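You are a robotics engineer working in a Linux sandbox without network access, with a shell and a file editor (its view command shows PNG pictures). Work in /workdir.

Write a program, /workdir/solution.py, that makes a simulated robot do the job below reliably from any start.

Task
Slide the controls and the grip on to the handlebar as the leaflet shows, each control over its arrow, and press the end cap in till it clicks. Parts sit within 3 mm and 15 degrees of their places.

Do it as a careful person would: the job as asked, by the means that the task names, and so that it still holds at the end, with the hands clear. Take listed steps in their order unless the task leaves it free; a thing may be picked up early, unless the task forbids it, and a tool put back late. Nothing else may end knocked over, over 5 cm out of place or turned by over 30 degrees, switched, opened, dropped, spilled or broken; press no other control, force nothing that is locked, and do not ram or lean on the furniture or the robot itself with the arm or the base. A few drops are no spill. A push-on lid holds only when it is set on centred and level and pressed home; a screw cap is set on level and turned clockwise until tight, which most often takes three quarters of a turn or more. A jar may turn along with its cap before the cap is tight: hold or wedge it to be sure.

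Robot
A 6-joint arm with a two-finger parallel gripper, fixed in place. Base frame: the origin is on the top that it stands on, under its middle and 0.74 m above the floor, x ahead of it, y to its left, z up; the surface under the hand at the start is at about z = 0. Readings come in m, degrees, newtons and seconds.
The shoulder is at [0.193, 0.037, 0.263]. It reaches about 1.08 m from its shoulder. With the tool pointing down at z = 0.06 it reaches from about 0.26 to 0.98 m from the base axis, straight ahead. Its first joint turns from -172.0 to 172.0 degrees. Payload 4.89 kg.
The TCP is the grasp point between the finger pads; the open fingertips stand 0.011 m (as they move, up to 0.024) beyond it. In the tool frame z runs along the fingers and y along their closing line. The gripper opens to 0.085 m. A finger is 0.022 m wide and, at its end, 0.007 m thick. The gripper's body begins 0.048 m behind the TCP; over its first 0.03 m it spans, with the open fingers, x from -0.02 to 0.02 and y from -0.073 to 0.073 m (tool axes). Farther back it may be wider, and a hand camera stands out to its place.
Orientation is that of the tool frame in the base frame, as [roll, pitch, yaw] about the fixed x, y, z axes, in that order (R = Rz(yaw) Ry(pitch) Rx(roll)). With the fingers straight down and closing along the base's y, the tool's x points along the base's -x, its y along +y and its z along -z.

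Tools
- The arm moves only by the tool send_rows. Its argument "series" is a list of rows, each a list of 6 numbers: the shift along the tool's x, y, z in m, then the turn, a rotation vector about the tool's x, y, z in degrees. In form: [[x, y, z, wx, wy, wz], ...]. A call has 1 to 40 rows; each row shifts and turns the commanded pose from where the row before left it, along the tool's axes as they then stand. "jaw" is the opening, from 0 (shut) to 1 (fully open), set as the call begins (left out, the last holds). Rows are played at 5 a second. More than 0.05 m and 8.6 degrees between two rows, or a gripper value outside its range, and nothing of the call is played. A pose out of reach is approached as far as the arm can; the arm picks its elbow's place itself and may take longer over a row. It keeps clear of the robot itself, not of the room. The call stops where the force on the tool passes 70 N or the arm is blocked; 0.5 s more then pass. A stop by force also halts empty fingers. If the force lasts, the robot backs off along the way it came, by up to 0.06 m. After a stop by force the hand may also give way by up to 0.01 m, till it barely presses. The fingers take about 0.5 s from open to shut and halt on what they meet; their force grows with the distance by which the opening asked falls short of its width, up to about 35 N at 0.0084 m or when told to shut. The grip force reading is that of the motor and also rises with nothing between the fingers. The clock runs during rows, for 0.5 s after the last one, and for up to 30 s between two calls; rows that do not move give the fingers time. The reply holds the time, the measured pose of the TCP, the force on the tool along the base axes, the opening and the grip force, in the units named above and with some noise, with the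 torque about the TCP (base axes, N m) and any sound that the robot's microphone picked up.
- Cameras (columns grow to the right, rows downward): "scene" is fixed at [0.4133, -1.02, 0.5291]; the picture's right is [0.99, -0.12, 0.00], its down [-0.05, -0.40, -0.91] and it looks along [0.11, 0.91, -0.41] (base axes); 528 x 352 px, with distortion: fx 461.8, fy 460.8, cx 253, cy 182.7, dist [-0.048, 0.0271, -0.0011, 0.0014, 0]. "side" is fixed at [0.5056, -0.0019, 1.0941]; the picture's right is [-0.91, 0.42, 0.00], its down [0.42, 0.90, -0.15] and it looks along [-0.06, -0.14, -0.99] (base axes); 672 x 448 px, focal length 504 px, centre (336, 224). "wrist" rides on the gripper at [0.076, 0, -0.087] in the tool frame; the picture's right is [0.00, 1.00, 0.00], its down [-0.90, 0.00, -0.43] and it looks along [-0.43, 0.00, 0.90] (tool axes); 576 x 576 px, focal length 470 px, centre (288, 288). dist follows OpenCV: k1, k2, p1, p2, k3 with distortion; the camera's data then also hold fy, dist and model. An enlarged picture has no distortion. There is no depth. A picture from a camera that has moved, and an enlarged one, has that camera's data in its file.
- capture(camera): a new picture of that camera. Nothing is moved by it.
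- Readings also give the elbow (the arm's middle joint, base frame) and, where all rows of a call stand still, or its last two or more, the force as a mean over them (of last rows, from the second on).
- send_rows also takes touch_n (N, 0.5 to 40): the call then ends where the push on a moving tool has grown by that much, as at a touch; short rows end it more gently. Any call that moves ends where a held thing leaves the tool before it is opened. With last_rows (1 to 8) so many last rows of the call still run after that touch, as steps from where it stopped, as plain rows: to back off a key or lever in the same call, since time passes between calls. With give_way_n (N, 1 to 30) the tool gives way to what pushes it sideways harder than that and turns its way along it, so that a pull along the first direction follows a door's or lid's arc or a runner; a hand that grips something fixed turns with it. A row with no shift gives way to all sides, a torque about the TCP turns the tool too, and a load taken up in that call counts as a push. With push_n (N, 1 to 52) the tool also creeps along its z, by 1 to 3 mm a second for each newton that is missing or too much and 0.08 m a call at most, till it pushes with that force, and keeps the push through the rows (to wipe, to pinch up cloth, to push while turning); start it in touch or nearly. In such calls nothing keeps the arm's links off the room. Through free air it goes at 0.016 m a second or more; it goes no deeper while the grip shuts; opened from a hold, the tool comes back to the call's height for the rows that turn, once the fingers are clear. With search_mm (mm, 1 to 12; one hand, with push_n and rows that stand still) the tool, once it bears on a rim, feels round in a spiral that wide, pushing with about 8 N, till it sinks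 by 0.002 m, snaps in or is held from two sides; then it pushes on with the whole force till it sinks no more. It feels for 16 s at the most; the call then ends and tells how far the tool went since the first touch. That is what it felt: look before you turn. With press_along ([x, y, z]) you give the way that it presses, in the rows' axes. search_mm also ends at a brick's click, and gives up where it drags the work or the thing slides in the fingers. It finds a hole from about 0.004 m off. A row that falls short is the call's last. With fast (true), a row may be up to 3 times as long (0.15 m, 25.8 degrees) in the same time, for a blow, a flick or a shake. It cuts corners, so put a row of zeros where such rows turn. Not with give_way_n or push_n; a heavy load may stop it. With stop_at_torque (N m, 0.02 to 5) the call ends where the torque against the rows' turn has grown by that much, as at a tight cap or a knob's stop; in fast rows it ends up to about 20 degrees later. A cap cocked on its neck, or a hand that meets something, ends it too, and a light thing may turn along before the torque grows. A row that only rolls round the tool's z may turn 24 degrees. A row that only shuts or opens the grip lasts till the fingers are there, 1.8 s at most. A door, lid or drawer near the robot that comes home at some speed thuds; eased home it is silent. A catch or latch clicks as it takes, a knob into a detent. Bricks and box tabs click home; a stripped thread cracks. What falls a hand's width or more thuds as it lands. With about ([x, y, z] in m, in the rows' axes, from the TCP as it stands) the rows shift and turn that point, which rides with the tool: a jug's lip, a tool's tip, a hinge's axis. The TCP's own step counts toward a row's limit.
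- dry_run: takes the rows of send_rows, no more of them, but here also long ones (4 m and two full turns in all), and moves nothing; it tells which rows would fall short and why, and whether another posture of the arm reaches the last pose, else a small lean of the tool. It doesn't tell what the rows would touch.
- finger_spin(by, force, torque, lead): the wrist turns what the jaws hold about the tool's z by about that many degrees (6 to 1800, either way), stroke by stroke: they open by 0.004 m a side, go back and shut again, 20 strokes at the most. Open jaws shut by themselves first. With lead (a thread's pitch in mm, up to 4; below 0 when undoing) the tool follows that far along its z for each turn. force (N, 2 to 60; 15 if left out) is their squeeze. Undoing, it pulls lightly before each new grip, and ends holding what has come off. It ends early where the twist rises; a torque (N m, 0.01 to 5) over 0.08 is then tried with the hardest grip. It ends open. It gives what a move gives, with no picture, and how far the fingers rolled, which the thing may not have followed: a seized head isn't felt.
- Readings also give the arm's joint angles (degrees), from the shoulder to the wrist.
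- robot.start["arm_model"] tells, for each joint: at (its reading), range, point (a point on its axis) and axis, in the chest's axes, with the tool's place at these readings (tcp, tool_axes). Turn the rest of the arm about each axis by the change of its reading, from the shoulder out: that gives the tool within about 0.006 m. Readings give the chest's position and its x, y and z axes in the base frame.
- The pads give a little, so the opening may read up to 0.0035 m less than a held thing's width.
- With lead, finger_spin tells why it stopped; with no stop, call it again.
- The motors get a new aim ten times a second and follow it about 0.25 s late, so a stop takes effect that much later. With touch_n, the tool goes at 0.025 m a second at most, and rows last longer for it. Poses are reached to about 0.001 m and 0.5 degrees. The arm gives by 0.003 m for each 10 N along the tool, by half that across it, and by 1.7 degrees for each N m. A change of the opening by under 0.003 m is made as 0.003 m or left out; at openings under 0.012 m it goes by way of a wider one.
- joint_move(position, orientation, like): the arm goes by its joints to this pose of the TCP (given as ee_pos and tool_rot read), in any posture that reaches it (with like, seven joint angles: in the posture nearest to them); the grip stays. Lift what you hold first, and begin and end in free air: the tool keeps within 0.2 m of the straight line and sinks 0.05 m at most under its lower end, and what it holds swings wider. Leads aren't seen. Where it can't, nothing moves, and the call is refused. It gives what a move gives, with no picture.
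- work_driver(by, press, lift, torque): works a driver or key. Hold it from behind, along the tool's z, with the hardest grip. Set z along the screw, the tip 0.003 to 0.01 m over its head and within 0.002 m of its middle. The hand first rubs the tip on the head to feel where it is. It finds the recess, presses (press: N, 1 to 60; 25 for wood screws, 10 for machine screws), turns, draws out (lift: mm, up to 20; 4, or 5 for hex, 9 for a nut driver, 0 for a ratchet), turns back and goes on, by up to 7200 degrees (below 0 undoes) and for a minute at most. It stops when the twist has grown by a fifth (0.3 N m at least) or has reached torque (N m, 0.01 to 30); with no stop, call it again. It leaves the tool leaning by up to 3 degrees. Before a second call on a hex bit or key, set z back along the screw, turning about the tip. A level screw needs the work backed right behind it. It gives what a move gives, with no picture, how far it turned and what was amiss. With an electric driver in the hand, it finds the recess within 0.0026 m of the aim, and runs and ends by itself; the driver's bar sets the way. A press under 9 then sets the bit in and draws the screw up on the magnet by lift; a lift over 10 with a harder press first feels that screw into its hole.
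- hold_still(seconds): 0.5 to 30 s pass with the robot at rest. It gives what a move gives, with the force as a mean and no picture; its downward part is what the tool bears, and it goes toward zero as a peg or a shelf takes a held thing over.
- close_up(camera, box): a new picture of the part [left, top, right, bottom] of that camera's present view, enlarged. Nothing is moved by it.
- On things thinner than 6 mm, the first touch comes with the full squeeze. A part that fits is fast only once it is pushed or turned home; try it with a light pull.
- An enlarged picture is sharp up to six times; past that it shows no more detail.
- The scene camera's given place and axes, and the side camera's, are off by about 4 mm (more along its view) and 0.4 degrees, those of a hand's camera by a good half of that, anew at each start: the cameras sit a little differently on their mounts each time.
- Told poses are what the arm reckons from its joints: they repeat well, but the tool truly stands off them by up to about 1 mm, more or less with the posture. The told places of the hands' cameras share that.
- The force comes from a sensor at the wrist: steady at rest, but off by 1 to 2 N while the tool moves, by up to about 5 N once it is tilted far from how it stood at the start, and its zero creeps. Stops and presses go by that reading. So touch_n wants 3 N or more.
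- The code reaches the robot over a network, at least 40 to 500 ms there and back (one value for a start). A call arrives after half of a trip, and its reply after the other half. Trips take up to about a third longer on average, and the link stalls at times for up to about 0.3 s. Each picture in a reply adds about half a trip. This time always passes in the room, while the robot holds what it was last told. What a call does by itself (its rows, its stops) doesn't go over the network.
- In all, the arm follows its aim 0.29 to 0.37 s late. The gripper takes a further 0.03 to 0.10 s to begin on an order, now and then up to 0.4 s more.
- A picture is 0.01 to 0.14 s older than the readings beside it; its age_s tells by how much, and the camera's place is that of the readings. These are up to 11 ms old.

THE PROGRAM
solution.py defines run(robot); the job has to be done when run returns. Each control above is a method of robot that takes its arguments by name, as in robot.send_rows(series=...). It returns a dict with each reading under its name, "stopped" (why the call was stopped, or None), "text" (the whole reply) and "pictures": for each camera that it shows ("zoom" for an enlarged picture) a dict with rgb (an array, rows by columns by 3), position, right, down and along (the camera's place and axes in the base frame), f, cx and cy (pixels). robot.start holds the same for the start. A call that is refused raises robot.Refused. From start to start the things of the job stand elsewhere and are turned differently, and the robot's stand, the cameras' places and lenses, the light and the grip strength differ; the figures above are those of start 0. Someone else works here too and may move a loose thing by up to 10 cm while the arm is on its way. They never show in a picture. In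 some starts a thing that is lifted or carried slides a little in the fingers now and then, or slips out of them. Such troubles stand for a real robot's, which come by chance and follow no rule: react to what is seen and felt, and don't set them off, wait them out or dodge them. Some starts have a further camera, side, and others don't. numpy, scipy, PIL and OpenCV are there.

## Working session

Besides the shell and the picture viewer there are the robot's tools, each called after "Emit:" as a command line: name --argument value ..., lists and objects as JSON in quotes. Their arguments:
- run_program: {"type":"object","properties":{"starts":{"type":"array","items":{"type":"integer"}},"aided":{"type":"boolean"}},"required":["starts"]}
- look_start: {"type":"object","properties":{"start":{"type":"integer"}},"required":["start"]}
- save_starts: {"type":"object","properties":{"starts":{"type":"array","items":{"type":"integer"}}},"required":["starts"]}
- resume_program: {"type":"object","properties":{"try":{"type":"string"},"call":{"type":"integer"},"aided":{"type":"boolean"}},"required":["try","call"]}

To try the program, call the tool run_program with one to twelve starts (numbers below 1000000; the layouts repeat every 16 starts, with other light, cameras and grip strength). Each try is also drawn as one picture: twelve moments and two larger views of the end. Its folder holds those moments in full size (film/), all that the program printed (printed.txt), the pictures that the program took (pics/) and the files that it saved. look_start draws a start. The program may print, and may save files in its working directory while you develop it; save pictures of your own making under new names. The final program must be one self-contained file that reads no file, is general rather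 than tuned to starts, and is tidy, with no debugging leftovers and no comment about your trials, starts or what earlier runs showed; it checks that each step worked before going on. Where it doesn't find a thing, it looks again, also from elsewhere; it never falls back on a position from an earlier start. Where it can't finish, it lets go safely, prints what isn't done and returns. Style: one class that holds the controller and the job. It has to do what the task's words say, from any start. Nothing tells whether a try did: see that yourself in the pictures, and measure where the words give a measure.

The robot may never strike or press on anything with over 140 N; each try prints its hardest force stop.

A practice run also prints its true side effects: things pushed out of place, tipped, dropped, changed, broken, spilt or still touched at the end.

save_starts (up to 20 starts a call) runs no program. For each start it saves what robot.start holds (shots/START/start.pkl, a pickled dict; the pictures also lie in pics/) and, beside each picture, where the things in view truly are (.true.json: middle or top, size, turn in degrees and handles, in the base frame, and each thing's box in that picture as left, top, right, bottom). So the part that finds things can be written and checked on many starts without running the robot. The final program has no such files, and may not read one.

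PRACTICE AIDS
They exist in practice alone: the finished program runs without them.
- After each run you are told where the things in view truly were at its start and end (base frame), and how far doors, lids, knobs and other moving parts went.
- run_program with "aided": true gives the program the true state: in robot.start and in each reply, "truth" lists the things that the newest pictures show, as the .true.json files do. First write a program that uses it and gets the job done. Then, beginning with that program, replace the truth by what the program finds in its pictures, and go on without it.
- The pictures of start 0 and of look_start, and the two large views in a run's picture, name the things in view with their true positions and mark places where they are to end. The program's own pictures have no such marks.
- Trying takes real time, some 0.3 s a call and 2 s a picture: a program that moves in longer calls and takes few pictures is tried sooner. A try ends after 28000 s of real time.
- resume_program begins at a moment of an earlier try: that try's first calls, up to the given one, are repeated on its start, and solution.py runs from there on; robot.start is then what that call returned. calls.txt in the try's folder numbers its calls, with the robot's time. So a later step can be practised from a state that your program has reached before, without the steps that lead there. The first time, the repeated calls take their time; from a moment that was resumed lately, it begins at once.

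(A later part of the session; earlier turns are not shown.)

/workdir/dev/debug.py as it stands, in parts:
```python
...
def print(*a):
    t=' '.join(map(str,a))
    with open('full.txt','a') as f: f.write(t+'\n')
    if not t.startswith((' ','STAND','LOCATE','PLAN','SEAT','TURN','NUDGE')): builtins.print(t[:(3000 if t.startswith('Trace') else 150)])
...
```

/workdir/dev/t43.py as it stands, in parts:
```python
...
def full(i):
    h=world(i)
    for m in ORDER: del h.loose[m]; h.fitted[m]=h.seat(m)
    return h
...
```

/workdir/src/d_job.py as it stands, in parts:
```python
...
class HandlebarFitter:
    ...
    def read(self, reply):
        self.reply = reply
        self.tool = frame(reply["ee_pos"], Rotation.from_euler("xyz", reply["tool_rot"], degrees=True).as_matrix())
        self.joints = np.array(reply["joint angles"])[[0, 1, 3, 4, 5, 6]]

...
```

```bash
cd /workdir; cat src/d_job.py
```

```text
# -------------------------------------------------------------------------------------- job

ORDER = ("display", "bell", "lever", "throttle", "collar", "grip", "cap")
CONTROLS = ORDER[:4]
# Each part's place on the bar: the height of its lower end, and the arrow that it points along.
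SEATS = {"display": (49, 270), "bell": (69, 180), "lever": (83, 90), "throttle": (103, 0),
         "collar": (125, 0), "grip": (135, 0), "cap": (212, 0)}
RING_HEIGHTS = {"display": 20, "bell": 14, "lever": 20, "throttle": 22, "collar": 10, "grip": 90, "cap": 24}
STILL = [0.0] * 6
SURE = 0.6
HEADROOM = 0.15
# Openings asked for on the rubber grip: one that flattens it for a firm hold, one that leaves it round.
FIRM, EASED = 0.021, 0.030


class HandlebarFitter:
    """Finds the kit with the cameras and fits its parts one by one.

    A step that doesn't work out raises RuntimeError; the part is then put down and looked for anew.
    """

    def __init__(self, robot):
        self.robot = robot
        self.troubles = (RuntimeError, ValueError, cv2.error, robot.Refused)
        self.read(robot.start)
        self.asked, self.jaw = self.tool, OPEN

        # The hand's camera: its place on the tool, the corrections to its told place, and its white.
        camera = robot.start["pictures"]["wrist"]
        self.lens = inv(self.tool) @ make_view(camera).pose
        self.focal, self.pixels = camera["f"], camera["rgb"].shape[0]
        self.lens_fix, self.skew = np.eye(4), np.eye(4)
        self.white = None

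        # Where things are.  The kit's frame is the stand's as first measured; merits tell how sure a sighting is;
        # a part is fitted once it is on the bar, and settled once it has been seen on its seat.
        self.kit = self.stand = self.held = None
        self.loose, self.fitted, self.merits = {}, {}, {}
        self.settled = set()
        self.stand_in_doubt = self.stack_in_doubt = False
        self.clicked, self.presses = False, 0

        # What has been done so far, so that a second attempt differs from the first.
        self.survey_count = 0
        self.last_held_at, self.false_leads = [], []
        self.attempts = collections.Counter()

    # ---- moving

    def read(self, reply):
        self.reply = reply
        self.tool = frame(reply["ee_pos"], Rotation.from_euler("xyz", reply["tool_rot"], degrees=True).as_matrix())
        self.joints = np.array(reply["joint angles"])[[0, 1, 3, 4, 5, 6]]

    def send(self, rows, **options):
        """Play rows, keeping track of the pose asked for; gives why they were stopped, if they were."""
        for first in range(0, len(rows), 40):
            series = [[float(v) for v in row] for row in rows[first:first + 40]]
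            self.read(self.robot.send_rows(series=series, **options))
            heard = str(self.reply.get("heard"))
            self.clicked |= "cap" in self.fitted and ("click" in heard or "snap" in heard)
            if self.reply["stopped"] or "push_n" in options:
                self.asked = self.tool
                return self.reply["stopped"]
            self.asked = functools.reduce(np.matmul, map(twist, series), self.asked)
        return None

    def follow(self, poses, **options):
        return self.send([step_between(a, b) for a, b in zip([self.asked, *poses], poses)], **options)

    def slide(self, goal, stride=0.02, **options):
        """Go straight to a pose; gives why the move was stopped, if it was."""
        change = step_between(self.asked, goal)
        count = int(max(norm(change[:3]) / stride, norm(change[3:]) / 6)) + 1
        return self.follow([self.asked @ twist(change * (k + 1) / count) for k in range(count)], **options)

    def feel(self):
        """The force on the tool at rest."""
        self.send([STILL] * 3)
        return np.array(self.reply.get("mean force", self.reply["contact_force"]))

    def set_jaw(self, opening):
        self.jaw = min(opening, OPEN)
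        self.send([STILL] * 4, jaw=self.jaw / OPEN)

    def travel(self, goal):
        """Go to a pose by a way that keeps clear of everything known."""
        way = self.route(self.joints, joints_for(goal))
        if way is None:
            raise RuntimeError("there is no free way for the arm")
        rows, last = [], self.asked
        stride = 0.03 if self.held else 0.045
        for start, end in zip(way, way[1:]):
            for count in itertools.count(1):
                poses = [arm_at(joints)[0] for joints in np.linspace(start, end, count + 1)[1:]]
                steps = np.array([step_between(a, b) for a, b in zip([last] + poses, poses)])
                if norm(steps[:, :3], axis=1).max() < stride and norm(steps[:, 3:], axis=1).max() < 8.4:
                    break
            rows += [*steps, STILL]
            last = poses[-1]
        stopped = self.send(rows)
        left = step_between(self.asked, self.tool)
        self.asked = self.asked @ twist(left * (1 if norm(left[:3]) > 0.002 else 0.3))
        if stopped or norm(step_between(self.tool, goal)[:3]) > 0.006:
            raise RuntimeError(f"the arm didn't arrive ({stopped})")

    def back_off(self):
        """Draw the hand straight away from whatever it stands close to."""
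        things, load = self.things(), self.load()
        opening = self.held.width if self.held else self.jaw

        def gaps(shift):
            return [self.clearance(joints_for(frame(k * shift) @ self.tool), opening, things, load)
                    for k in (0, 0.05, 0.12, 0.25, 0.5, 0.75, 1)]

        if gaps(0 * UP)[0] < 0.018:
            ways = [UP, -self.tool[:3, 2]] + [hand_axes(azimuth, lean)[:3, 0]
                                              for azimuth in range(0, 360, 45) for lean in (0, 45)]
            shifts = [length * way for way in ways for length in (0.07, 0.12)]
            shift = max(shifts, key=lambda shift: sum(gaps(shift)) + 5 * min(gaps(shift)[1:]) + 0.02 * shift[2])
            self.slide(frame(shift) @ self.tool, 0.005, touch_n=8)

    # ---- keeping clear

    def things(self, without=None, close=None, room=0.0):
        """Points on the bar and the parts, with the room to leave round each.

        The part named by without is left out, or else taken at the pose close, with that room.
        """
        sets = [(apply(self.stand, BAR.skin), 0)]
        sets += [(apply(pose, SHAPES[n].skin), 0) for n, pose in self.fitted.items() if n != without]
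        sets += [(apply(pose, SHAPES[n].skin), 0.004) for n, pose in self.loose.items() if n != without]
        if close is not None:
            sets.append((apply(close, SHAPES[without].skin), room))
        points = np.concatenate([skin for skin, _ in sets])
        return SimpleNamespace(points=points, tree=cKDTree(points),
                               room=np.concatenate([np.full(len(skin), room) for skin, room in sets]))

    def floor(self, points, spread=0.0):
        """The height of the table, the board or the stand's plate under the points."""
        level = np.zeros(np.shape(points)[:-1])
        for pose, box in ((self.kit, BENCH[1]), (self.stand, PLATE[0])):
            local = apply(inv(pose), points)[..., :2]
            level = np.where(np.all((local > box[:2, 0] - spread) & (local < box[:2, 1] + spread), axis=-1),
                             box[2, 1], level)
        return level

    def room_gaps(self, points):
        return np.min([box_gaps(apply(inv(pose), points), boxes) for pose, boxes in (
            (self.kit, BENCH), (self.stand, PLATE), (self.kit @ LEAFLET_POSE, LEAFLET), (np.eye(4), PEDESTAL))], axis=0)

    def clearance(self, joints, opening, things, load=None):
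        """The least gap between the arm, the hand or its load and anything else."""
        if joints is None:
            return -1.0
        tool, balls = arm_at(joints)
        hand = hand_at(round(opening, 3))
        local = apply(inv(tool), things.points)
        near = np.all((local > (-0.08, -0.1, -0.15)) & (local < (0.125, 0.1, 0.05)), axis=1)
        gaps = [0.025, self.room_gaps(apply(tool, hand.points)).min(),
                np.min(self.room_gaps(balls[:, :3]) - balls[:, 3]),
                np.min(things.tree.query(balls[:, :3], distance_upper_bound=0.1)[0] - balls[:, 3]),
                np.min(box_gaps(local[near], hand.boxes) - things.room[near], initial=1),
                np.min(box_gaps(apply(inv(tool), balls[:13, :3]), hand.boxes) - balls[:13, 3])]
        if load is not None:
            carried = apply(tool, load)
            gaps += [self.room_gaps(carried).min(), things.tree.query(carried, distance_upper_bound=0.03)[0].min()]
        return min(gaps)

    def free_line(self, start, end, opening, things, margin=1.2 * MM, load=None):
        """Whether the hand can go straight from one pose to another."""
        change = step_between(start, end)
        return all(self.clearance(joints_for(start @ twist(change * k)), opening, things, load) > margin
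                   for k in np.linspace(0, 1, int(norm(change[:3]) / 0.012) + 2))

    def load(self):
        return apply(self.held.pose, SHAPES[self.held.name].skin[::6]) if self.held else None

    def route(self, start, goal):
        """Joint angles to pass through.  Where it can, the way keeps above anything that stands on the bench."""
        if goal is None:
            return None
        things, load = self.things(), self.load()
        opening = self.held.width if self.held else self.jaw
        points = np.concatenate([hand_at(round(opening, 3)).tips] + [load] * (load is not None))

        def gap(joints):
            inside = np.all((joints > JOINT_RANGE[:, 0] - 3) & (joints < JOINT_RANGE[:, 1] + 3))
            return self.clearance(joints if inside else None, opening, things, load)

        def lowest(joints):
            tool = arm_at(joints)[0]
            return tool[:2, 3], apply(tool, points)[:, 2].min()

        ends = [(joints, gap(joints) - MM, *lowest(joints)) for joints in (start, goal)]

        def samples(a, b):
            return np.linspace(a, b, int(np.max(np.abs(np.subtract(b, a)) * (1, 1, 1, 0.4, 0.4, 0.2)) / 1.2) + 2)

        @functools.lru_cache(maxsize=None)
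        def high(a, b):
            return all(height > min(HEADROOM, *(low - 0.008 + 2 * max(0, norm(place - spot) - 0.025)
                                                for _, _, spot, low in ends))
                       for place, height in map(lowest, samples(a, b)))

        @functools.lru_cache(maxsize=None)
        def free(a, b, margin):
            return all(gap(joints) > min(margin, *(least + MM * np.abs(joints - end).max()
                                                   for end, least, _, _ in ends))
                       for joints in samples(a, b)[::-1])

        lifts = [np.array([0, -a, b, b - a, 0, 0]) for a, b in (
            (0, 0), (3, -4), (8, 0), (6, -9), (16, 0), (10, -14), (26, 0), (20, -25), (36, 0), (30, 25), (45, 10))]
        ways = [[start, start + a, goal + b, goal] for a, b in itertools.product(lifts, repeat=2)]
        ways.sort(key=lambda way: np.abs(np.diff(way, axis=0) * (1, 1, 1, 0.6, 0.6, 0.6)).max(axis=1).sum())
        middle = (start + goal) / 2
        chance = np.random.default_rng(0)
        ways += [[start, start + lifts[k % 5], middle + chance.normal((0, -25, 0, -25, 0, 0), (15, 15, 20, 25, 20, 40)),
                  goal + lifts[k // 5 % 5], goal] for k in range(50)]
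        ways = [[joints for joints, _ in itertools.groupby(map(tuple, way))] for way in ways]
        for (keep_high, margin), way in itertools.product(((True, 0.018), (True, 0.009), (False, 0.012)), ways):
            legs = list(zip(way, way[1:]))
            if (not keep_high or all(high(*leg) for leg in legs)) and all(free(*leg, margin) for leg in legs):
                return way
        return None

    # ---- looking

    def aim(self, point, distance, azimuth, slant):
        """The tool's pose that looks at a point from this azimuth, slant degrees off the vertical."""
        camera = hand_axes(azimuth, CAMERA_SLANT - slant) @ self.lens
        camera[:3, 3] = point - distance * camera[:3, 2]
        return camera @ inv(self.lens)

    def look_from(self, point, distance, slant, avoid=(), prefer=None, without=None):
        """Bring the camera to a free place with a free view of the point; gives the azimuth taken."""
        things, others = self.things(), self.things(without)
        options = []
        stances = [(0, slant), (0.05, 0.85 * slant), (0.12, 0.6 * slant),
                   (0.04, slant + 16), (0.1, min(slant + 34, 62))]
        for azimuth, (further, tilt) in itertools.product(range(0, 360, 15), stances):
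            tool = self.aim(point, distance + further, azimuth, tilt)
            joints = joints_for(tool)
            if joints is None:
                continue
            sight = np.linspace(point, (tool @ self.lens)[:3, 3], 24)[4:]
            cost = np.abs((joints - self.joints) * (1, 1, 1, 0.6, 0.6, 0.5)).max()
            cost += 900 * further + (400 + 5 * (tilt - slant)) * (tilt > slant + 5)
            cost += 8000 * max(0, 0.03 - others.tree.query(sight)[0].min())
            cost += 200 * (self.room_gaps(sight).min() < 0.005)
            cost += sum(3 * max(0, 85 - abs((azimuth - used + 180) % 360 - 180)) for used in avoid)
            if prefer is not None:
                cost += 3 * abs((azimuth - prefer + 180) % 360 - 180)
            options.append((cost, azimuth, tool, joints))
        for _, azimuth, tool, joints in sorted(options, key=lambda option: option[0]):
            if self.clearance(joints, OPEN, things) > 0.02 and self.route(self.joints, joints):
                self.travel(tool)
                if self.jaw < OPEN and not self.held:
                    self.set_jaw(OPEN)
                return azimuth
        raise RuntimeError("the camera can't get a view")

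    def picture(self, point=None, size=None):
        """A view by the hand's camera, enlarged to this size round a point if one is given."""
        if point is None:
            picture, distance = self.robot.capture(camera="wrist")["pictures"]["wrist"], self.tool[2, 3] + 0.1
        else:
            local = apply(inv(self.tool @ self.lens), point)
            distance = local[2]
            half = int(np.clip(self.focal * size / distance / 2, self.pixels / 12, self.pixels / 2))
            u, v = np.clip(self.pixels / 2 + self.focal * local[:2] / distance, half, self.pixels - half).astype(int)
            box = [int(edge) for edge in (u - half, v - half, u + half, v + half)]
            picture = self.robot.close_up(camera="wrist", box=box)["pictures"]["zoom"]
        view = make_view(picture, self.white, distance)
        view.pose = self.skew @ view.pose @ self.lens_fix
        view.tool = view.pose @ inv(self.lens)
        fingers = hand_at(round(float(self.reply["opening"]), 3)).shape
        view.fingers = view.hidden = grown(draw(fingers, view.tool, view)[0], 0.004 * view.f)
        return view

    def mask(self, view, *without):
        """Mark what the fingers, the stand and all parts but these cover in a view."""
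        view.hidden = view.fingers.copy()
        others = [(SHAPES[n], pose) for n, pose in {**self.loose, **self.fitted}.items() if n not in without]
        for shape, pose in [(BAR, self.stand)] + [(LABEL, self.stand)] * bool(without) + others:
            if apply(inv(view.pose) @ pose, shape.corners)[:, 2].min() > 0.01:
                view.hidden |= grown(draw(shape, pose, view)[0], 0.006 * view.f)
        return view

    def off_bench(self, view):
        """The pixels of an overview that show the robot, the leaflet, a wall or what is far from the stand."""
        size = view.labels.shape[::-1]
        grid = np.dstack(np.meshgrid(*[np.arange(4, length, 8) for length in size]))
        pixels = grid.reshape(-1, 2)
        away = norm(on_level(view, pixels, 0) - self.stand[:3, 3], axis=1) > 0.65
        for height in np.arange(0.04, min(0.34, view.pose[2, 3]), 0.025):
            away |= self.room_gaps(on_level(view, pixels, height)) < 0
        return cv2.resize(away.reshape(grid.shape[:2]).astype(np.uint8), size, interpolation=cv2.INTER_NEAREST)

    def mask_stack(self, view, name):
        """For a part on the bar, mark what stands in front of it and the colours of what lies behind it."""
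        top = SEATS[name][0] + RING_HEIGHTS[name]
        above = solid(lathe([(11.1, min(top + 8, 225)), (11.1, 226)], GREY), spacing=200)
        view.hidden = view.fingers | grown(draw(above, self.stand, view)[0] * (name != "cap"), 2)
        view.behind = draw(LABEL, self.stand, view)[0]
        for other, pose in {**self.loose, **self.fitted}.items():
            if other != name and apply(inv(view.pose) @ pose, SHAPES[other].corners)[:, 2].min() > 0.01:
                canvas = draw(SHAPES[other], pose, view)[0]
                in_front = (canvas == GREY) | (canvas > 0) & (other in self.fitted and SEATS[other][0] >= top)
                view.hidden |= grown(in_front, 0.004 * view.f)
                view.behind = np.where(canvas > 0, canvas, view.behind)
        view.behind = cv2.dilate(view.behind * (view.behind != GREY), np.ones((7, 7), np.uint8))
        return view

    # ---- finding the stand

    def glimpses(self):
        """Views in which the stand may show, the cheapest first."""
        for picture in self.robot.start["pictures"].values():
            yield make_view(picture, distance=1.0)
        for camera, picture in self.robot.start["pictures"].items():
            if camera != "wrist":
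                height, width = picture["rgb"].shape[:2]
                white = np.percentile(picture["rgb"].reshape(-1, 3), 80, axis=0)
                tiles = sorted(itertools.product((-1.5, -0.5, 0.5, 1.5), repeat=2), key=norm)
                for x, y in [(0, 0)] + tiles:
                    box = [int(size * (0.5 + 0.21 * at + 0.17 * side))
                           for side in (-1, 1) for size, at in ((width, x), (height, y))]
                    yield make_view(self.robot.close_up(camera=camera, box=box)["pictures"]["zoom"], white, 1.0)
        outward = self.tool[:3, 3] * (1, 1, 0) / norm(self.tool[:2, 3])
        self.slide(raised(self.tool, 0.5 - self.tool[2, 3]), 0.03)
        for azimuth in range(-150, 151, 50):
            self.slide(frame(0.42 * outward + 0.5 * UP) @ hand_axes(heading(outward) + 160 + azimuth, 0), 0.03)
            yield self.picture()

    def split_lens(self, views, tools):
        """The told places of camera and tool differ by the mount and by a fixed shift; take the shift out."""
        axes = np.concatenate([np.c_[tool[:3, :3], np.eye(3)] for tool in tools] + [0.15 * np.eye(6)[3:]])
        gaps = np.concatenate([(view.pose - tool)[:3, 3] for view, tool in zip(views, tools)] + [np.zeros(3)])
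        mount, shift = np.linalg.lstsq(axes, gaps, rcond=None)[0].reshape(2, 3)
        self.lens[:3, 3], self.skew = mount, frame(-shift)
        for view in views:
            view.pose = self.skew @ view.pose

    def find_stand(self):
        """Search for the stand's label in one view after another, and measure it with the hand's camera."""
        for view in self.glimpses():
            merit, self.stand = find_label(view)
            try:
                if merit > 0.6:
                    return self.measure_stand()
            except self.troubles as error:
                print(f"stand: {error}")
        self.kit = None
        raise RuntimeError("the stand isn't to be seen")

    def measure_stand(self):
        """Fit the stand's label from several sides; that also trues the hand's camera."""
        self.kit, self.skew = self.stand, np.eye(4)
        self.look_from(apply(self.stand, (0.05, 0.05, LABEL_TOP)), 0.5, 0)
        view = self.picture()
        merit, stand = find_label(view)
        if merit < 0.55:
            raise RuntimeError("it isn't where it seemed to be")
        self.kit = self.stand = refine(LABEL, stand, [self.mask(view)], (5, 5, 0.1, 0.1, 0.1, 5), (8, 5, 3, 2))[0]
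        blank = apply(self.stand, [(x, y, LABEL_TOP) for x in (-0.05, 0.05) for y in (-0.05, 0.05)])
        self.white = np.median(sample(view.raw, project(view, blank)[0]), axis=0)
        label, views, tools, used = apply(self.stand, LABEL_TOP * UP), [], [], []
        for slant in (8, 35, 35, 8):
            used.append(self.look_from(label, 0.33, slant, used))
            views.append(self.mask(self.picture(label, 0.22)))
            tools.append(self.tool)
        self.split_lens(views, tools)
        stand, share, lens_fix = refine(LABEL, self.stand, views, (5, 5, 0.2, 0.03, 0.03, 5), lens=True)
        if share < 0.5:
            raise RuntimeError("its label can't be made out")
        self.lens, self.lens_fix = self.lens @ lens_fix, lens_fix
        self.shift_stand(stand)
        self.kit = self.stand

    def shift_stand(self, pose):
        """Take the stand, with what is on it, to be at this pose."""
        moved = frame(pose[:3, 3] * (1, 1, 0)) @ turn(z=heading(pose[:3, 0])) @ inv(self.stand)
        self.stand = moved @ self.stand
        self.fitted = {name: moved @ pose for name, pose in self.fitted.items()}

    def check_stand(self):
        """Look whether the stand has been pushed aside."""
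        label, views, used = apply(self.stand, LABEL_TOP * UP), [], []
        for _ in range(3):
            used.append(self.look_from(label, 0.48, 25, used))
            views.append(self.picture(label, 0.42))
        fits = [refine(LABEL, start, views, (5, 5, 0.1, 0.03, 0.03, 5), (8, 5, 3, 2, 1))[:2]
                for start in [self.stand] + [find_label(view)[1] for view in views]]
        stand, share = max(fits, key=lambda fit: fit[1])
        moved = norm(step_between(self.stand, stand) * (1 / MM, 1 / MM, 0, 0, 0, 1)) > 2.5
        if share > 0.4 and (moved or share > fits[0][1] + 0.05):
            self.shift_stand(stand)
        self.stand_in_doubt = False
```

```bash
cd /workdir; ls runs/042_start53; grep -n -i "grip" runs/042_start53/full.txt | cut -c1-220 | head -60
```

```text
calls.txt
film
film.png
full.txt
log.pkl
pics
printed.txt
solution.py
16:  SPOT grip 0.85 [766.1, -268.2, 16.3] yaw 135.0 up [90.0, 0.0] tilt 90.0 TRUE [799.0, -303.0] z[-7.0, 39.0] yaw -46.0 tilt 90
234:  FIT grip call 225 t 508.3
239:LOCATE grip merit 0.95 share 0.88 [767.2, -270.2, 16.0] yaw 40.9 up [87.6, 2.4] tilt 90.2 TRUE [799.0, -303.0] z[-7.0, 39.0] yaw -46.0 tilt 90 (0.2s)
240:PLAN grip cost -17.8 lean 22 az 180 w 32.6 open 49 q [-29.0, 52.0, 90.0, 164.0, 96.0, -165.0] RESTAGE (1.3s)
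248:  HOLD grip change [-0.2, -0.8, -0.9, -0.6, -0.0, -0.2] shares [0.99] in tool [71.1, -1.1, 42.8] axis 0.5 [831.8, -334.0, 65.6] yaw 89.6 up [-89.7, -0.2] tilt 89.8 TRUE [799.0, -303.0] z[43.0, 88.0] yaw -45.0 tilt 90
259:LOCATE grip merit 0.78 share 0.89 [542.3, -376.6, -0.6] yaw -2.4 up [-0.0, 0.0] tilt 0.0 TRUE [542.0, -377.0] z[0.0, 90.0] yaw -143.0 tilt 180 (0.1s)
260:PLAN grip cost -20.0 lean 0 az 178 w 32.6 open 49 q [-51.0, 33.0, 104.0, 137.0, 90.0, -48.0] direct (0.6s)
268:  HOLD grip change [-0.6, -0.3, 1.6, -0.1, -0.7, 0.2] shares [0.78, 0.78, 0.78, 0.78, 0.49, 0.78, 0.67, 0.6, 0.68] in tool [1.5, -0.6, 88.5] axis 0.1 [541.3, -377.7, 49.9] yaw -2.2 up [0.8, -0.2] tilt 0.8 TRUE [542.0
271:  HOLD grip change [0.1, 0.0, -0.1, 0.1, 0.1, 0.0] shares [0.77, 0.77, 0.32, 0.5, 0.45, 0.35, 0.67, 0.59, 0.67] in tool [1.4, -0.6, 88.6] axis 0.0 [566.3, -53.3, 245.7] yaw -14.6 up [-0.2, 0.1] tilt 0.2 TRUE [568.0, 
290:  HOLD grip change [0.0, 0.0, 0.0, 0.0, 0.0, 0.0] shares [0.1, 0.0, 0.07, 0.08, 0.06, 0.07, 0.16, 0.0, 0.0] in tool [1.4, -0.6, 88.6] axis 0.0 [565.8, -53.8, 245.9] yaw -14.6 up [0.0, -0.1] tilt 0.1 TRUE [699.0, -53.
291:grip: its outline in the fingers doesn't fit
299:  LOST grip
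302:  SPOT grip 0.46 [638.6, -67.6, 25.3] yaw -165.0 up [90.0, 0.0] tilt 90.0 TRUE [699.0, -53.0] z[-4.0, 51.0] yaw -135.0 tilt 99
307:  SPOT grip 0.87 [654.2, -63.9, 16.3] yaw -165.0 up [90.0, 0.0] tilt 90.0 TRUE [699.0, -53.0] z[-4.0, 51.0] yaw -135.0 tilt 99
312:LOCATE grip merit 0.88 share 0.90 [657.1, -67.3, 30.4] yaw 11.3 up [80.6, -1.2] tilt 99.4 TRUE [699.0, -53.0] z[-4.0, 51.0] yaw -135.0 tilt 99 (0.1s)
313:PLAN grip cost -17.7 lean -32 az -0 w 32.6 open 49 q [-31.0, 40.0, 103.0, 131.0, 61.0, -44.0] RESTAGE (1.9s)
321:  HOLD grip change [-1.9, 1.9, -0.5, -0.4, 0.2, -0.1] shares [0.86] in tool [-68.8, -0.8, 49.2] axis 0.2 [740.8, -36.7, 65.6] yaw -55.1 up [58.4, 29.7] tilt 80.2 TRUE [700.0, -50.0] z[45.0, 100.0] yaw -137.0 tilt 99
332:LOCATE grip merit 0.75 share 0.87 [457.0, -293.8, -0.3] yaw -2.3 up [-0.0, 0.0] tilt 0.0 TRUE [457.0, -294.0] z[0.0, 90.0] yaw -79.0 tilt 180 (0.1s)
333:PLAN grip cost -19.8 lean 7 az 0 w 32.6 open 49 q [-50.0, 22.0, 128.0, 155.0, 95.0, -137.0] direct (0.5s)
341:  HOLD grip change [-0.0, -1.7, 1.3, -0.2, -0.8, 0.0] shares [0.84] in tool [-10.2, -0.4, 88.6] axis 0.0 [459.2, -293.6, 50.7] yaw 87.7 up [0.9, -0.1] tilt 0.9 TRUE [459.0, -294.0] z[50.0, 140.0] yaw -79.0 tilt 180
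344:  HOLD grip change [-0.0, 0.2, 0.2, 0.4, -0.0, 0.0] shares [0.74, 0.74, 0.74, 0.74, 0.48, 0.73, 0.74, 0.59, 0.62] in tool [-10.1, -0.2, 88.4] axis -0.4 [566.5, -53.0, 246.8] yaw -14.7 up [0.1, 0.3] tilt 0.3 TRUE [568
365:SEAT grip shares [0.98] [-0.4, -0.1, 0.6] yaw -0.4 up [-0.3, -0.7] tilt 0.7 TRUE [527.0, -53.0] z[135.0, 226.0] yaw 178.0 tilt 179 (12s)
```

```bash
cd /workdir; sed -n 266,300p runs/042_start53/full.txt | cut -c1-260; echo; sed -n 342,365p runs/042_start53/full.txt | cut -c1-260; cat dev/debug.py | head -80
```

```text
  TAKE share [0.86] shift [-0.2, -0.5, 0.2] w 0.0252
    #260 t578 n6  p[542.9, -377.0, 138.4] F[0.3, 0.3, -1.2] w25.2   
  HOLD grip change [-0.6, -0.3, 1.6, -0.1, -0.7, 0.2] shares [0.78, 0.78, 0.78, 0.78, 0.49, 0.78, 0.67, 0.6, 0.68] in tool [1.5, -0.6, 88.5] axis 0.1 [541.3, -377.7, 49.9] yaw -2.2 up [0.8, -0.2] tilt 0.8 TRUE [542.0, -377.0] z[49.0, 139.0] yaw -143.0 tilt 180
    #262 t584 n21  p[569.3, -53.6, 334.3] F[0.4, 0.4, -0.6] w25.2   
  BAR moved [0.33, -0.3] share 1.0
  HOLD grip change [0.1, 0.0, -0.1, 0.1, 0.1, 0.0] shares [0.77, 0.77, 0.32, 0.5, 0.45, 0.35, 0.67, 0.59, 0.67] in tool [1.4, -0.6, 88.6] axis 0.0 [566.3, -53.3, 245.7] yaw -14.6 up [-0.2, 0.1] tilt 0.2 TRUE [568.0, -53.0] z[244.0, 335.0] yaw -156.0 tilt 179
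    #265 t585 n2  p[529.1, -53.2, 334.3] F[0.7, 0.1, -0.2] w25.2   
    #266 t587 n3  p[529.3, -53.2, 334.2] F[0.5, 0.1, -0.7] w25.2   
  MOUNT cost 0.0 drop 0 q [-23.0, 4.0, 120.0, 123.0, 90.0, -8.0]
    #267 t588 n3  p[529.0, -52.8, 318.3] F[-0.3, 0.6, -0.4] w25.2   
    #268 t590 n11 {'touch_n': 3.0} p[529.7, -53.3, 316.1] F[0.6, 0.0, 0.6] w25.2 STOP row 8: touch  
    #269 t592 n4 {'jaw': 0.35} p[529.7, -53.3, 316.0] F[0.1, 0.5, 0.1] w30.4   
    #270 t595 n10  p[528.7, -53.4, 308.7] F[0.4, -0.2, 3.8] w31.2   
    #271 t596 n4 {'jaw': 0.25} p[528.1, -52.8, 306.6] F[-0.2, 0.5, 0.2] w30.4   
    #272 t598 n4 {'jaw': 0.35} p[528.0, -52.8, 306.5] F[0.2, 0.3, 0.6] w31.6   
  THREAD True [-1.2, -0.0, 217.9] yaw 30.0 up [0.0, 0.1] tilt 0.1
    #273 t599 n9 {'touch_n': 5.0} p[528.1, -53.0, 304.1] F[-0.9, 0.1, 0.2] w31.6 STOP row 3: touch  
    #274 t601 n9 {'touch_n': 5.0} p[528.6, -53.0, 300.0] F[-0.9, 0.0, -0.1] w31.6 STOP row 4: touch  
    #275 t602 n9 {'touch_n': 5.0} p[528.6, -53.2, 298.8] F[-1.0, 0.1, -0.3] w31.6 STOP row 3: touch  
    #276 t603 n9 {'touch_n': 5.0} p[528.7, -53.2, 297.1] F[-1.3, 0.3, -0.2] w31.6 STOP row 4: touch  
    #277 t604 n9 {'touch_n': 5.0} p[528.7, -53.4, 295.9] F[-0.3, 0.3, -0.1] w31.2 STOP row 3: touch  
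    #278 t606 n2  p[529.0, -53.0, 336.1] F[0.0, 0.2, -0.7] w32.3 STOP row 2: the held thing left the tool  
    #279 t607 n3  p[568.5, -53.8, 334.5] F[0.0, 0.5, -0.2] w29.3  HEARD thud 
  BAR moved [-0.31, -0.07] share 1.0
  HOLD grip change [0.0, 0.0, 0.0, 0.0, 0.0, 0.0] shares [0.1, 0.0, 0.07, 0.08, 0.06, 0.07, 0.16, 0.0, 0.0] in tool [1.4, -0.6, 88.6] axis 0.0 [565.8, -53.8, 245.9] yaw -14.6 up [0.0, -0.1] tilt 0.1 TRUE [699.0, -53.0] z[-4.0, 51.0] yaw -135.0 tilt 99
grip: its outline in the fingers doesn't fit
    #282 t612 n17  p[459.4, -294.1, 138.6] F[0.0, 0.3, 0.1] w29.3   
    #283 t614 n4  p[460.2, -293.9, 101.0] F[0.0, 0.0, 0.1] w29.3   
    #284 t617 n13 {'touch_n': 3.5} p[460.2, -294.0, 87.8] F[0.2, 0.4, 0.1] w29.3   
    #285 t619 n4 {'jaw': 0.5} p[460.2, -294.0, 87.8] F[0.3, 0.3, -0.1] w42.4   
    #286 t621 n7  p[460.7, -294.5, 148.7] F[0.3, 0.2, -0.1] w42.4   
    #287 t622 n5  p[452.7, -294.0, 244.9] F[0.8, 0.5, -1.1] w42.4   
    #288 t624 n4 {'jaw': 1.0} p[452.7, -294.0, 244.8] F[0.8, 0.5, -0.8] w85.3   
  LOST grip
  spot time 0.1 pic 289

    #331 t713 n19  p[569.2, -53.4, 335.7] F[0.6, 0.1, -1.0] w25.2   
  BAR moved [0.24, 0.25] share 1.0
  HOLD grip change [-0.0, 0.2, 0.2, 0.4, -0.0, 0.0] shares [0.74, 0.74, 0.74, 0.74, 0.48, 0.73, 0.74, 0.59, 0.62] in tool [-10.1, -0.2, 88.4] axis -0.4 [566.5, -53.0, 246.8] yaw -14.7 up [0.1, 0.3] tilt 0.3 TRUE [568.0, -54.0] z[245.0, 336.0] yaw 179.0 tilt 17
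    #334 t715 n2  p[529.4, -53.9, 334.9] F[0.9, 0.7, -1.2] w25.2   
    #335 t716 n3  p[529.5, -53.8, 334.8] F[1.0, 0.8, -1.2] w25.2   
  MOUNT cost 0.2 drop 0 q [-22.0, 8.0, 114.0, 113.0, 91.0, -7.0]
    #336 t717 n3  p[529.2, -53.4, 319.3] F[0.5, 0.4, -0.8] w25.2   
    #337 t719 n11 {'touch_n': 3.0} p[529.3, -53.3, 316.3] F[0.4, 0.3, 0.0] w25.2 STOP row 7: touch  
    #338 t721 n4 {'jaw': 0.35} p[529.3, -53.3, 316.2] F[0.3, 0.4, -0.5] w31.2   
    #339 t724 n10  p[529.6, -53.6, 307.3] F[0.5, 0.5, 0.7] w31.2   
    #340 t725 n4 {'jaw': 0.25} p[529.6, -53.6, 307.1] F[0.9, 0.3, -0.4] w32.3   
    #341 t727 n4 {'jaw': 0.35} p[529.6, -53.6, 307.0] F[0.3, 0.2, -0.1] w32.3   
  THREAD True [0.7, -0.0, 218.1] yaw 29.9 up [0.0, -0.0] tilt 0.1
    #342 t729 n9 {'touch_n': 5.0} p[529.5, -53.5, 282.5] F[0.1, 0.3, 0.1] w32.3   
    #343 t732 n9 {'touch_n': 5.0} p[529.2, -53.3, 257.9] F[0.1, 0.6, -0.2] w32.3   
    #344 t734 n9 {'touch_n': 5.0} p[529.1, -53.4, 233.1] F[-1.9, 2.0, 0.5] w32.3   
    #345 t735 n2 {'touch_n': 5.0} p[528.8, -53.6, 229.1] F[0.1, 0.7, -0.1] w32.3   
    #346 t737 n5 {'touch_n': 4.0} p[529.0, -53.5, 225.4] F[0.7, 1.0, 0.5] w32.3   
    #347 t739 n4 {'jaw': 0.48} p[529.0, -53.5, 225.4] F[0.3, 0.7, 0.7] w40.7   
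    #348 t741 n7  p[536.8, -55.0, 284.8] F[0.2, 0.7, -0.7] w40.7   
    #349 t743 n7  p[441.4, 32.5, 324.3] F[-0.9, -0.4, 0.2] w40.7   
    #350 t745 n4 {'jaw': 1.0} p[441.4, 32.5, 324.2] F[-1.0, -0.6, 0.6] w85.3   
    #352 t749 n16  p[643.5, -23.5, 324.0] F[0.4, 1.0, -1.1] w85.3   
SEAT grip shares [0.98] [-0.4, -0.1, 0.6] yaw -0.4 up [-0.3, -0.7] tilt 0.7 TRUE [527.0, -53.0] z[135.0, 226.0] yaw 178.0 tilt 179 (12s)


# ============================ development only ============================
import zlib, pickle, time, traceback, builtins
_FULL=[]; _OUT=[]
def print(*a):
    t=' '.join(map(str,a))
    with open('full.txt','a') as f: f.write(t+'\n')
    if not t.startswith((' ','STAND','LOCATE','PLAN','SEAT','TURN','NUDGE')): builtins.print(t[:(3000 if t.startswith('Trace') else 150)])
_N={'display':'clip-on display','bell':'bike bell','lever':'cut-out brake lever','throttle':'blue paddle throttle','collar':'grip collar','grip':'rubber grip','cap':'bar end cap'}
def _show(T): return f"{np.round(T[:3,3]*1000,1).tolist()} yaw {heading(T[:3,0]):.1f} up {np.round(np.degrees(np.arcsin(np.clip(T[2,:2],-1,1))),1).tolist()} tilt {angle(T[:3,2],UP):.1f}"
def _r(x,n=1): return np.round(np.asarray(x,float),n).tolist()
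class _Spy:
    def __init__(s,r): s.r=r; s.start=r.start; s.n=0; s.truth={}; s.Refused=r.Refused; s.see(r.start); s.last=None; s.t0=time.time()
    def see(s,o):
        for t in o.get('truth') or []: s.truth[t['name']]=t
    def __getattr__(s,k):
        f=getattr(s.r,k)
        def g(**kw):
            o=f(**kw); s.n+=1; s.see(o)
            if k=='send_rows':
                ex={a:(_r(b,2) if not isinstance(b,bool) else b) for a,b in kw.items() if a!='series'}
                extra=[l for l in o['text'].split('\n') if l.split(':')[0] not in o and not l.startswith(('chest','joints','hardest','truth','mean')) and l.strip()]
                print(f"    #{s.n} t{o['time']:.0f} n{len(kw['series'])} {ex or ''} p{_r(np.array(o['ee_pos'])*1000)} F{o['contact_force']} w{o['opening']*1000:.1f}",('STOP '+str(o['stopped']).replace('the force on the tool changed by as much as was asked','touch').replace('stopped in ','').split(';')[0][:70]) if o['stopped'] else '',('HEARD '+str(o['heard'])) if o.get('heard') else '',' | '.join(extra)[:200] if 'push_n' in kw else '')
            elif o.get('pictures'): s.last=list(o['pictures'].values())[0]
            return o
        return g
_LOG=[]
class Debug(HandlebarFitter):
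    def picture(s,*a,**k):
        v=super().picture(*a,**k); v.n=s.robot.n; v.args=dict(n=v.n,white=s.white,fix=s.lens_fix,skew=s.skew,lens=s.lens.copy(),tool=v.tool,opening=s.reply['opening'],dist=float(project(v,a[0])[1]) if a else s.tool[2,3]+.1); s.views.append(v)
        if len(s.views)>6: s.views[-7]=None
        return v
    def note(s,kind,name,pose,since,**k):
        _LOG.append(dict(kind=kind,name=name,pose=pose,views=[dict(v.args,hidden=np.packbits(v.hidden>0),behind=zlib.compress(v.behind.tobytes())) for v in s.views[since:]],kit=s.kit,stand=s.stand,loose=dict(s.loose),fitted=dict(s.fitted),**k))
    def true(s,name):
        t=s.robot.truth.get(_N[name])
        if not t: return ''
        a=np.radians(t['yaw']); c=np.array(t['centre'][:2])+{'display':7.5,'bell':18,'lever':24.5,'throttle':15.7}.get(name,0)*MM*np.array([-np.sin(a),np.cos(a)])
        return f"TRUE {_r(c*1000)} z{_r(np.array(t['foot_top_z'])*1000,0)} yaw {(t['yaw']+90)%360-180} tilt {t['tilt']}"
    def find_stand(s):
        s.views=[]
        try: super().find_stand()
        finally:
            if s.stand is not None: s.note('stand','stand',s.stand,max(0,len(s.views)-4))
        print('STAND',_show(s.stand),'fix',_r(step_between(np.eye(4),s.lens_fix)*[1000,1000,1000,1,1,1],2),'skew',_r(s.skew[:3,3]*1000,2),'white',s.white,s.robot.truth.get('handlebar stand'))
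    def spot_parts(s,v):
        old=dict(s.loose); t=time.time(); s.note('survey','',None,len(s.views)-1,merits=dict(s.merits),truth=dict(s.robot.truth)); super().spot_parts(v)
        for n in s.loose:
            if old.get(n) is not s.loose[n]: print('  SPOT',n,f'{s.merits[n]:.2f}',_show(s.loose[n]),s.true(n))
        for n in old:
            if n not in s.loose: print('  LOST',n)
        print('  spot time',round(time.time()-t,1),'pic',v.n)
    def best_fit(s,name,views,matches):
        t=time.time(); pose,share=super().best_fit(name,views,matches)
        print('LOCATE',name,f'merit {matches[0][0]:.2f} share {share:.2f}',_show(pose),s.true(name),f'({time.time()-t:.1f}s)'); s.note('locate',name,pose,len(s.views)-len(views),share=share); return pose,share
    def plan(s,name):
        t=time.time(); p,tg=super().plan(name)
        if p is None: print('RAKE',name); return p,tg
        print('PLAN',name,f'cost {p.cost:.1f} lean {angle(p.tool[:3,2],-UP)*np.sign(p.tool[2,0]):.0f} az {heading(-(inv(p.hold))[:3,2]):.0f} w {p.width*1000:.1f} open {p.opening*1000:.0f}','q',_r(joints_for(p.tool),0),'RESTAGE' if tg else 'direct',f'({time.time()-t:.1f}s)'); return p,tg
    def take(s,name,pick):
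        k=len(s.views); _SH.clear()
        try: super().take(name,pick)
        finally:
            print('  TAKE share',_r(_SH,2),'shift',_r((s.tool@s.held.pose-pick.part)[:3,3]*1000) if s.held else '','w',s.reply['opening'])
            if len(s.views)>k: _LOG.append(dict(kind='near',name=name,pose=pick.part,views=[dict(s.views[k].args,hidden=np.packbits(s.views[k].hidden>0))]))
    def check_hold(s):
        old=s.held.pose; k=len(s.views); _SH.clear()
        try: super().check_hold()
        finally:
            d=step_between(old,s.held.pose)
            print('  HOLD',s.held.name,'change',_r(d*[1000,1000,1000,1,1,1]),'shares',_r(_SH,2),'in tool',_r(s.held.pose[:3,3]*1000),'axis',_r(np.degrees(np.arcsin(s.held.pose[1,2]))),_show(s.tool@s.held.pose),s.true(s.held.name))
            if len(s.views)>k: s.note('hold',s.held.name,s.views[k].tool@s.held.pose,k,before=s.views[k].tool@old)
    def sight_bar(s):
        old=s.stand; k=len(s.views); _SH.clear()
        try: super().sight_bar()
        finally: print('  BAR moved',_r((s.stand-old)[:2,3]*1000,2),'share',_r(max(_SH or [0]),2)); s.note('bar','bore',s.stand,k)
    def thread(s,m,u):
        print(f'  MOUNT cost {m.cost:.1f} drop {m.drop*1000:.0f} lean {angle(m.tool[:3,2],-UP):.0f} az {heading(-(inv(s.stand)@m.tool)[:3,2]):.0f} q',_r(joints_for(m.tool),0))
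        ok=super().thread(m,u); print('  THREAD',ok,_show(inv(s.stand)@s.tool@s.held.pose) if s.held else ''); return ok
```

```bash
cd /workdir; python3 - <<'E'
import glob,re,os
for f in sorted(glob.glob('runs/*/full.txt')):
    L=open(f).read().split('\n')
    for i,l in enumerate(L):
        if "{'jaw': 0.25}" in l and i>2 and "{'jaw': 0.35}" in ''.join(L[i-4:i]):
            # thread_grip firm test
            j=max(k for k in range(i) if 'HOLD grip' in L[k])
            hold=re.search(r'in tool (\[.*?\])',L[j]).group(1)
            m=[x for x in L[j:i] if 'MOUNT' in x]
            def short(x):
                mm=re.search(r'p\[(.*?)\] F\[(.*?)\] w([\d.]+)',x)
                return f"z{mm.group(1).split(', ')[2]} Fz{mm.group(2).split(', ')[2]} w{mm.group(3)}"+('S' if 'STOP' in x else '') if mm else ''
            nxt=[x for x in L[i+1:i+10] if 'touch_n' in x][:4]
            print(f.split('/')[1],hold,'|',short(L[i-3]),'|',short(L[i-2]),'|',short(L[i-1]),'|',short(L[i]),'||',' ; '.join(short(x) for x in nxt))
E
```

```text
025_start3 [0.2, -0.5, 90.7] | z317.2 Fz0.5 w25.0S | z317.1 Fz-0.4 w30.8 | z308.0 Fz0.2 w30.8 | z307.8 Fz0.7 w32.0 || z282.8 Fz-0.1 w32.0 ; z266.4 Fz0.3 w32.0S ; z265.9 Fz-0.2 w32.0S ; z264.7 Fz-0.3 w32.0S
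026_start17 [0.0, 0.9, 89.2] | z316.2 Fz0.2 w25.1S | z316.1 Fz-0.4 w30.5 | z306.9 Fz1.1 w30.8 | z306.9 Fz0.3 w30.5 || z282.0 Fz0.0 w30.5 ; z256.6 Fz0.0 w30.5 ; z248.1 Fz0.8 w30.5S ; z248.1 Fz1.6 w30.5S
026_start18 [0.3, 0.4, 90.7] | z316.2 Fz1.5 w24.8S | z316.0 Fz0.8 w30.2 | z307.7 Fz2.4 w31.0 | z307.4 Fz1.0 w32.0 || z286.7 Fz1.0 w32.0S ; z284.0 Fz0.7 w32.0S ; z282.1 Fz0.9 w32.0S ; z273.7 Fz0.8 w32.0S
026_start20 [-0.4, 0.3, 91.4] | z316.3 Fz0.5 w25.6S | z316.1 Fz-0.1 w30.4 | z307.7 Fz2.2 w31.2 | z307.3 Fz0.1 w31.9 || z284.3 Fz4.4 w31.9 ; z256.8 Fz0.0 w31.9 ; z231.9 Fz0.2 w31.9 ; z226.6 Fz0.1 w31.9
027_start21 [0.3, 0.2, 90.3] | z316.0 Fz0.5 w24.7S | z315.8 Fz-0.2 w30.7 | z307.3 Fz1.0 w30.7 | z307.1 Fz0.2 w31.9 || z281.8 Fz0.6 w31.9 ; z258.0 Fz2.5 w31.9 ; z231.3 Fz0.3 w31.9 ; z229.2 Fz0.2 w31.9
027_start24 [0.2, -0.3, 90.7] | z316.0 Fz-0.4 w26.4S | z315.8 Fz-1.1 w30.8 | z306.7 Fz-0.6 w30.8 | z306.5 Fz0.2 w32.5 || z282.2 Fz0.6 w32.5 ; z256.3 Fz0.1 w32.5 ; z231.2 Fz0.6 w32.5 ; z228.8 Fz1.2 w32.5
027_start25 [0.5, 0.1, 89.8] | z316.3 Fz0.4 w26.4S | z316.2 Fz0.0 w30.8 | z307.5 Fz0.0 w30.8 | z307.3 Fz0.4 w31.9 || z283.6 Fz2.9 w31.9 ; z256.7 Fz0.4 w31.9 ; z231.6 Fz0.2 w31.9 ; z228.2 Fz0.2 w31.9
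027_start28 [-0.2, -0.0, 90.4] | z317.3 Fz1.2 w25.6S | z317.1 Fz0.2 w31.2 | z307.9 Fz0.8 w32.4 | z307.8 Fz0.6 w32.4 || z283.7 Fz3.7 w32.4 ; z259.0 Fz4.5 w32.4 ; z252.6 Fz0.3 w32.4S ; z241.8 Fz0.5 w32.4S
030_start22 [-0.3, -0.1, 90.1] | z317.3 Fz1.3 w25.5S | z317.1 Fz0.7 w30.8 | z308.3 Fz0.5 w30.8 | z308.4 Fz1.2 w30.4 || z283.3 Fz0.7 w29.7 ; z258.0 Fz1.1 w29.7 ; z248.2 Fz2.0 w30.1S ; z248.1 Fz1.4 w30.4S
030_start23 [0.3, 0.5, 90.5] | z316.4 Fz0.9 w25.5S | z316.3 Fz0.2 w30.5 | z307.4 Fz1.1 w30.8 | z307.1 Fz0.5 w31.9 || z282.5 Fz0.8 w31.9 ; z257.4 Fz0.9 w31.9 ; z231.8 Fz0.9 w31.9 ; z229.5 Fz0.6 w31.9
030_start26 [-1.9, -0.0, 96.5] | z322.6 Fz0.6 w24.7S | z322.4 Fz-0.2 w30.7 | z313.2 Fz0.5 w30.7 | z313.1 Fz0.9 w31.9 || z291.9 Fz0.5 w31.9S ; z290.9 Fz0.1 w31.9S ; z288.9 Fz0.6 w31.9S ; z287.2 Fz0.3 w31.9S
030_start27 [0.2, -0.2, 94.0] | z319.4 Fz1.8 w26.3S | z318.9 Fz1.1 w31.3 | z309.5 Fz0.8 w31.3 | z309.3 Fz0.7 w32.0 || z284.2 Fz0.9 w32.0 ; z258.4 Fz1.4 w32.0 ; z234.1 Fz0.6 w32.0 ; z230.2 Fz1.8 w32.0S
030_start29 [0.6, 0.3, 89.4] | z316.4 Fz2.6 w24.8S | z316.2 Fz1.7 w30.7 | z310.3 Fz9.6 w30.7 | z307.6 Fz1.0 w31.8 || z300.1 Fz1.4 w31.8S ; z299.7 Fz1.6 w31.8S ; z299.2 Fz0.7 w31.8S ; z298.7 Fz0.9 w31.8S
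030_start29 [2.9, 0.4, 83.0] | z310.8 Fz2.1 w31.8S | z310.8 Fz1.7 w31.8 | z301.5 Fz1.1 w31.8 | z301.3 Fz1.8 w31.8 || z277.5 Fz3.0 w31.8 ; z272.6 Fz0.2 w31.8S ; z270.7 Fz-0.4 w31.8S ; z268.6 Fz0.7 w31.8S
030_start32 [0.3, 0.6, 90.9] | z316.5 Fz0.5 w26.1S | z316.3 Fz0.0 w31.2 | z307.6 Fz-0.4 w31.2 | z307.4 Fz0.1 w32.0 || z282.0 Fz0.6 w32.0 ; z256.9 Fz0.2 w32.0 ; z231.8 Fz0.0 w32.0 ; z229.8 Fz0.3 w32.0
031_start30 [0.3, 0.1, 91.2] | z316.6 Fz1.2 w25.2S | z316.4 Fz0.0 w31.2 | z307.6 Fz1.1 w29.9 | z307.5 Fz1.0 w21.3 || 
031_start31 [1.7, -0.8, 91.6] | z316.9 Fz0.6 w25.9S | z316.8 Fz-0.1 w31.1 | z307.9 Fz-0.3 w31.1 | z308.0 Fz0.7 w30.3 || z282.4 Fz-0.1 w31.8 ; z258.1 Fz2.5 w31.8 ; z232.4 Fz-0.1 w31.8 ; z230.1 Fz0.2 w31.8
031_start33 [0.2, 0.0, 90.1] | z315.4 Fz0.7 w25.2S | z315.2 Fz0.0 w31.2 | z306.2 Fz0.2 w31.2 | z306.1 Fz0.3 w32.4 || z281.1 Fz0.2 w32.4 ; z257.5 Fz2.8 w32.4 ; z231.1 Fz0.7 w32.4 ; z228.5 Fz1.1 w32.4
031_start34 [0.0, -0.6, 90.4] | z316.8 Fz1.1 w24.9S | z316.6 Fz0.8 w30.8 | z307.3 Fz0.3 w30.8 | z307.1 Fz0.8 w31.9 || z282.5 Fz0.8 w31.9 ; z257.4 Fz1.4 w31.9 ; z232.2 Fz0.7 w31.9 ; z229.5 Fz2.0 w31.9
031_start36 [0.4, 0.1, 88.6] | z314.8 Fz1.3 w26.2S | z314.4 Fz0.6 w31.2 | z306.2 Fz0.6 w31.2 | z306.0 Fz1.0 w31.9 || z280.6 Fz0.8 w32.3 ; z255.1 Fz0.6 w31.9 ; z230.3 Fz0.5 w31.9 ; z226.9 Fz0.8 w31.9
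033_start37 [0.6, 0.1, 89.7] | z315.2 Fz0.9 w24.9S | z315.1 Fz-0.3 w30.8 | z305.8 Fz-0.1 w30.8 | z306.0 Fz0.3 w30.4 || z281.4 Fz0.5 w29.6 ; z255.6 Fz0.2 w29.6 ; z248.0 Fz1.9 w29.6S ; z248.0 Fz2.0 w29.6S
033_start38 [0.4, -0.6, 89.3] | z316.4 Fz1.1 w26.4S | z316.2 Fz0.0 w31.2 | z307.2 Fz-0.2 w31.2 | z306.9 Fz0.7 w32.0 || z282.7 Fz3.4 w32.0 ; z256.9 Fz0.9 w32.0 ; z232.3 Fz2.5 w32.0 ; z227.6 Fz0.4 w32.0
033_start39 [-0.7, 0.1, 90.9] | z315.6 Fz1.2 w26.1S | z315.5 Fz0.4 w31.2 | z306.9 Fz1.4 w31.2 | z306.8 Fz1.5 w32.4 || z283.5 Fz4.9 w32.4 ; z265.2 Fz0.5 w32.1S ; z255.0 Fz0.7 w32.1S ; z232.8 Fz0.6 w32.1S
034_start40 [-0.2, -0.6, 89.9] | z317.0 Fz0.7 w26.4S | z316.8 Fz-0.2 w30.7 | z307.4 Fz0.2 w30.7 | z307.5 Fz0.8 w30.4 || z282.6 Fz0.5 w29.7 ; z257.6 Fz0.5 w29.7 ; z249.0 Fz1.0 w30.0S ; z249.0 Fz1.5 w30.0S
036_start42 [0.4, -1.2, 90.3] | z316.8 Fz0.4 w24.6S | z316.6 Fz-0.3 w30.4 | z308.6 Fz2.5 w30.8 | z307.1 Fz-0.1 w32.4 || z292.2 Fz0.2 w32.4S ; z291.3 Fz0.2 w32.0S ; z290.4 Fz0.3 w32.0S ; z289.2 Fz0.0 w32.0S
036_start43 [-0.5, 0.3, 88.8] | z315.8 Fz0.8 w26.2S | z315.5 Fz0.4 w31.4 | z307.1 Fz1.0 w31.4 | z307.2 Fz1.3 w30.7 || z281.4 Fz0.7 w30.1 ; z256.7 Fz0.8 w30.1 ; z248.7 Fz1.1 w30.1S ; z248.6 Fz1.3 w30.1S
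036_start44 [-0.6, -0.7, 89.6] | z317.5 Fz0.3 w25.5S | z317.3 Fz-0.4 w30.7 | z309.1 Fz0.6 w31.2 | z307.8 Fz0.0 w32.5 || z282.9 Fz0.3 w32.5 ; z257.7 Fz0.4 w32.5 ; z232.8 Fz0.5 w32.5 ; z227.8 Fz-0.1 w32.5
036_start45 [1.3, -0.1, 89.6] | z315.1 Fz-0.2 w25.2S | z314.9 Fz-0.6 w31.2 | z307.0 Fz1.3 w30.7 | z305.5 Fz-0.6 w32.5 || z297.3 Fz-0.6 w32.5S ; z295.4 Fz-0.6 w32.5S ; z294.6 Fz-0.4 w32.5S ; z292.8 Fz-0.3 w32.5S
036_start45 [-0.8, 0.6, 80.1] | z302.8 Fz-0.5 w32.5 | z302.9 Fz-0.7 w32.5 | z296.0 Fz4.3 w32.5 | z296.0 Fz4.4 w32.5 || z295.9 Fz-1.3 w32.5S ; z289.7 Fz-1.7 w32.5S ; z275.7 Fz-1.2 w32.5S ; z265.0 Fz-1.6 w32.5S
042_start46 [1.2, 0.2, 88.6] | z315.6 Fz0.5 w25.2S | z315.5 Fz0.3 w30.4 | z306.8 Fz1.3 w30.9 | z306.5 Fz0.3 w31.9 || z282.6 Fz4.0 w31.9 ; z256.0 Fz0.5 w31.9 ; z231.1 Fz0.3 w31.9 ; z227.0 Fz0.4 w31.9
042_start53 [1.4, -0.6, 88.6] | z316.1 Fz0.6 w25.2S | z316.0 Fz0.1 w30.4 | z308.7 Fz3.8 w31.2 | z306.6 Fz0.2 w30.4 || z304.1 Fz0.2 w31.6S ; z300.0 Fz-0.1 w31.6S ; z298.8 Fz-0.3 w31.6S ; z297.1 Fz-0.2 w31.6S
042_start53 [-10.1, -0.2, 88.4] | z316.3 Fz0.0 w25.2S | z316.2 Fz-0.5 w31.2 | z307.3 Fz0.7 w31.2 | z307.1 Fz-0.4 w32.3 || z282.5 Fz0.1 w32.3 ; z257.9 Fz-0.2 w32.3 ; z233.1 Fz0.5 w32.3 ; z229.1 Fz-0.1 w32.3
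```

```bash
cd /workdir; cp solution.py /tmp/solution_debug.py; cat > solution.py <<'E'
import numpy as np
def run(robot):
    def show(o,tag):
        t=[t for t in o.get('truth') or [] if t['name']=='rubber grip']
        print(tag,o['ee_pos'],o['contact_force'],o['opening'],o.get('heard'),t and (t[0]['centre'],t[0]['foot_top_z'],t[0]['tilt'],t[0]['yaw']))
    show(robot.capture(camera='scene'),'start')
    robot.close_up(camera='wrist',box=[100,100,476,476])
    for w in (0.034,0.038):
        show(robot.send_rows(series=[[0]*6]*6,jaw=w/0.085),f'jaw {w}')
        show(robot.capture(camera='scene'),'  seen')
E
sed -n 272,282p runs/042_start53/calls.txt | cut -c1-200
```

```text
272 598.0 s send_rows
273 599.2 s send_rows
274 600.7 s send_rows
275 601.9 s send_rows
276 603.2 s send_rows
277 604.5 s send_rows
278 606.1 s send_rows
279 607.4 s send_rows
280 607.5 s close_up
281 607.7 s close_up
282 612.1 s send_rows
```

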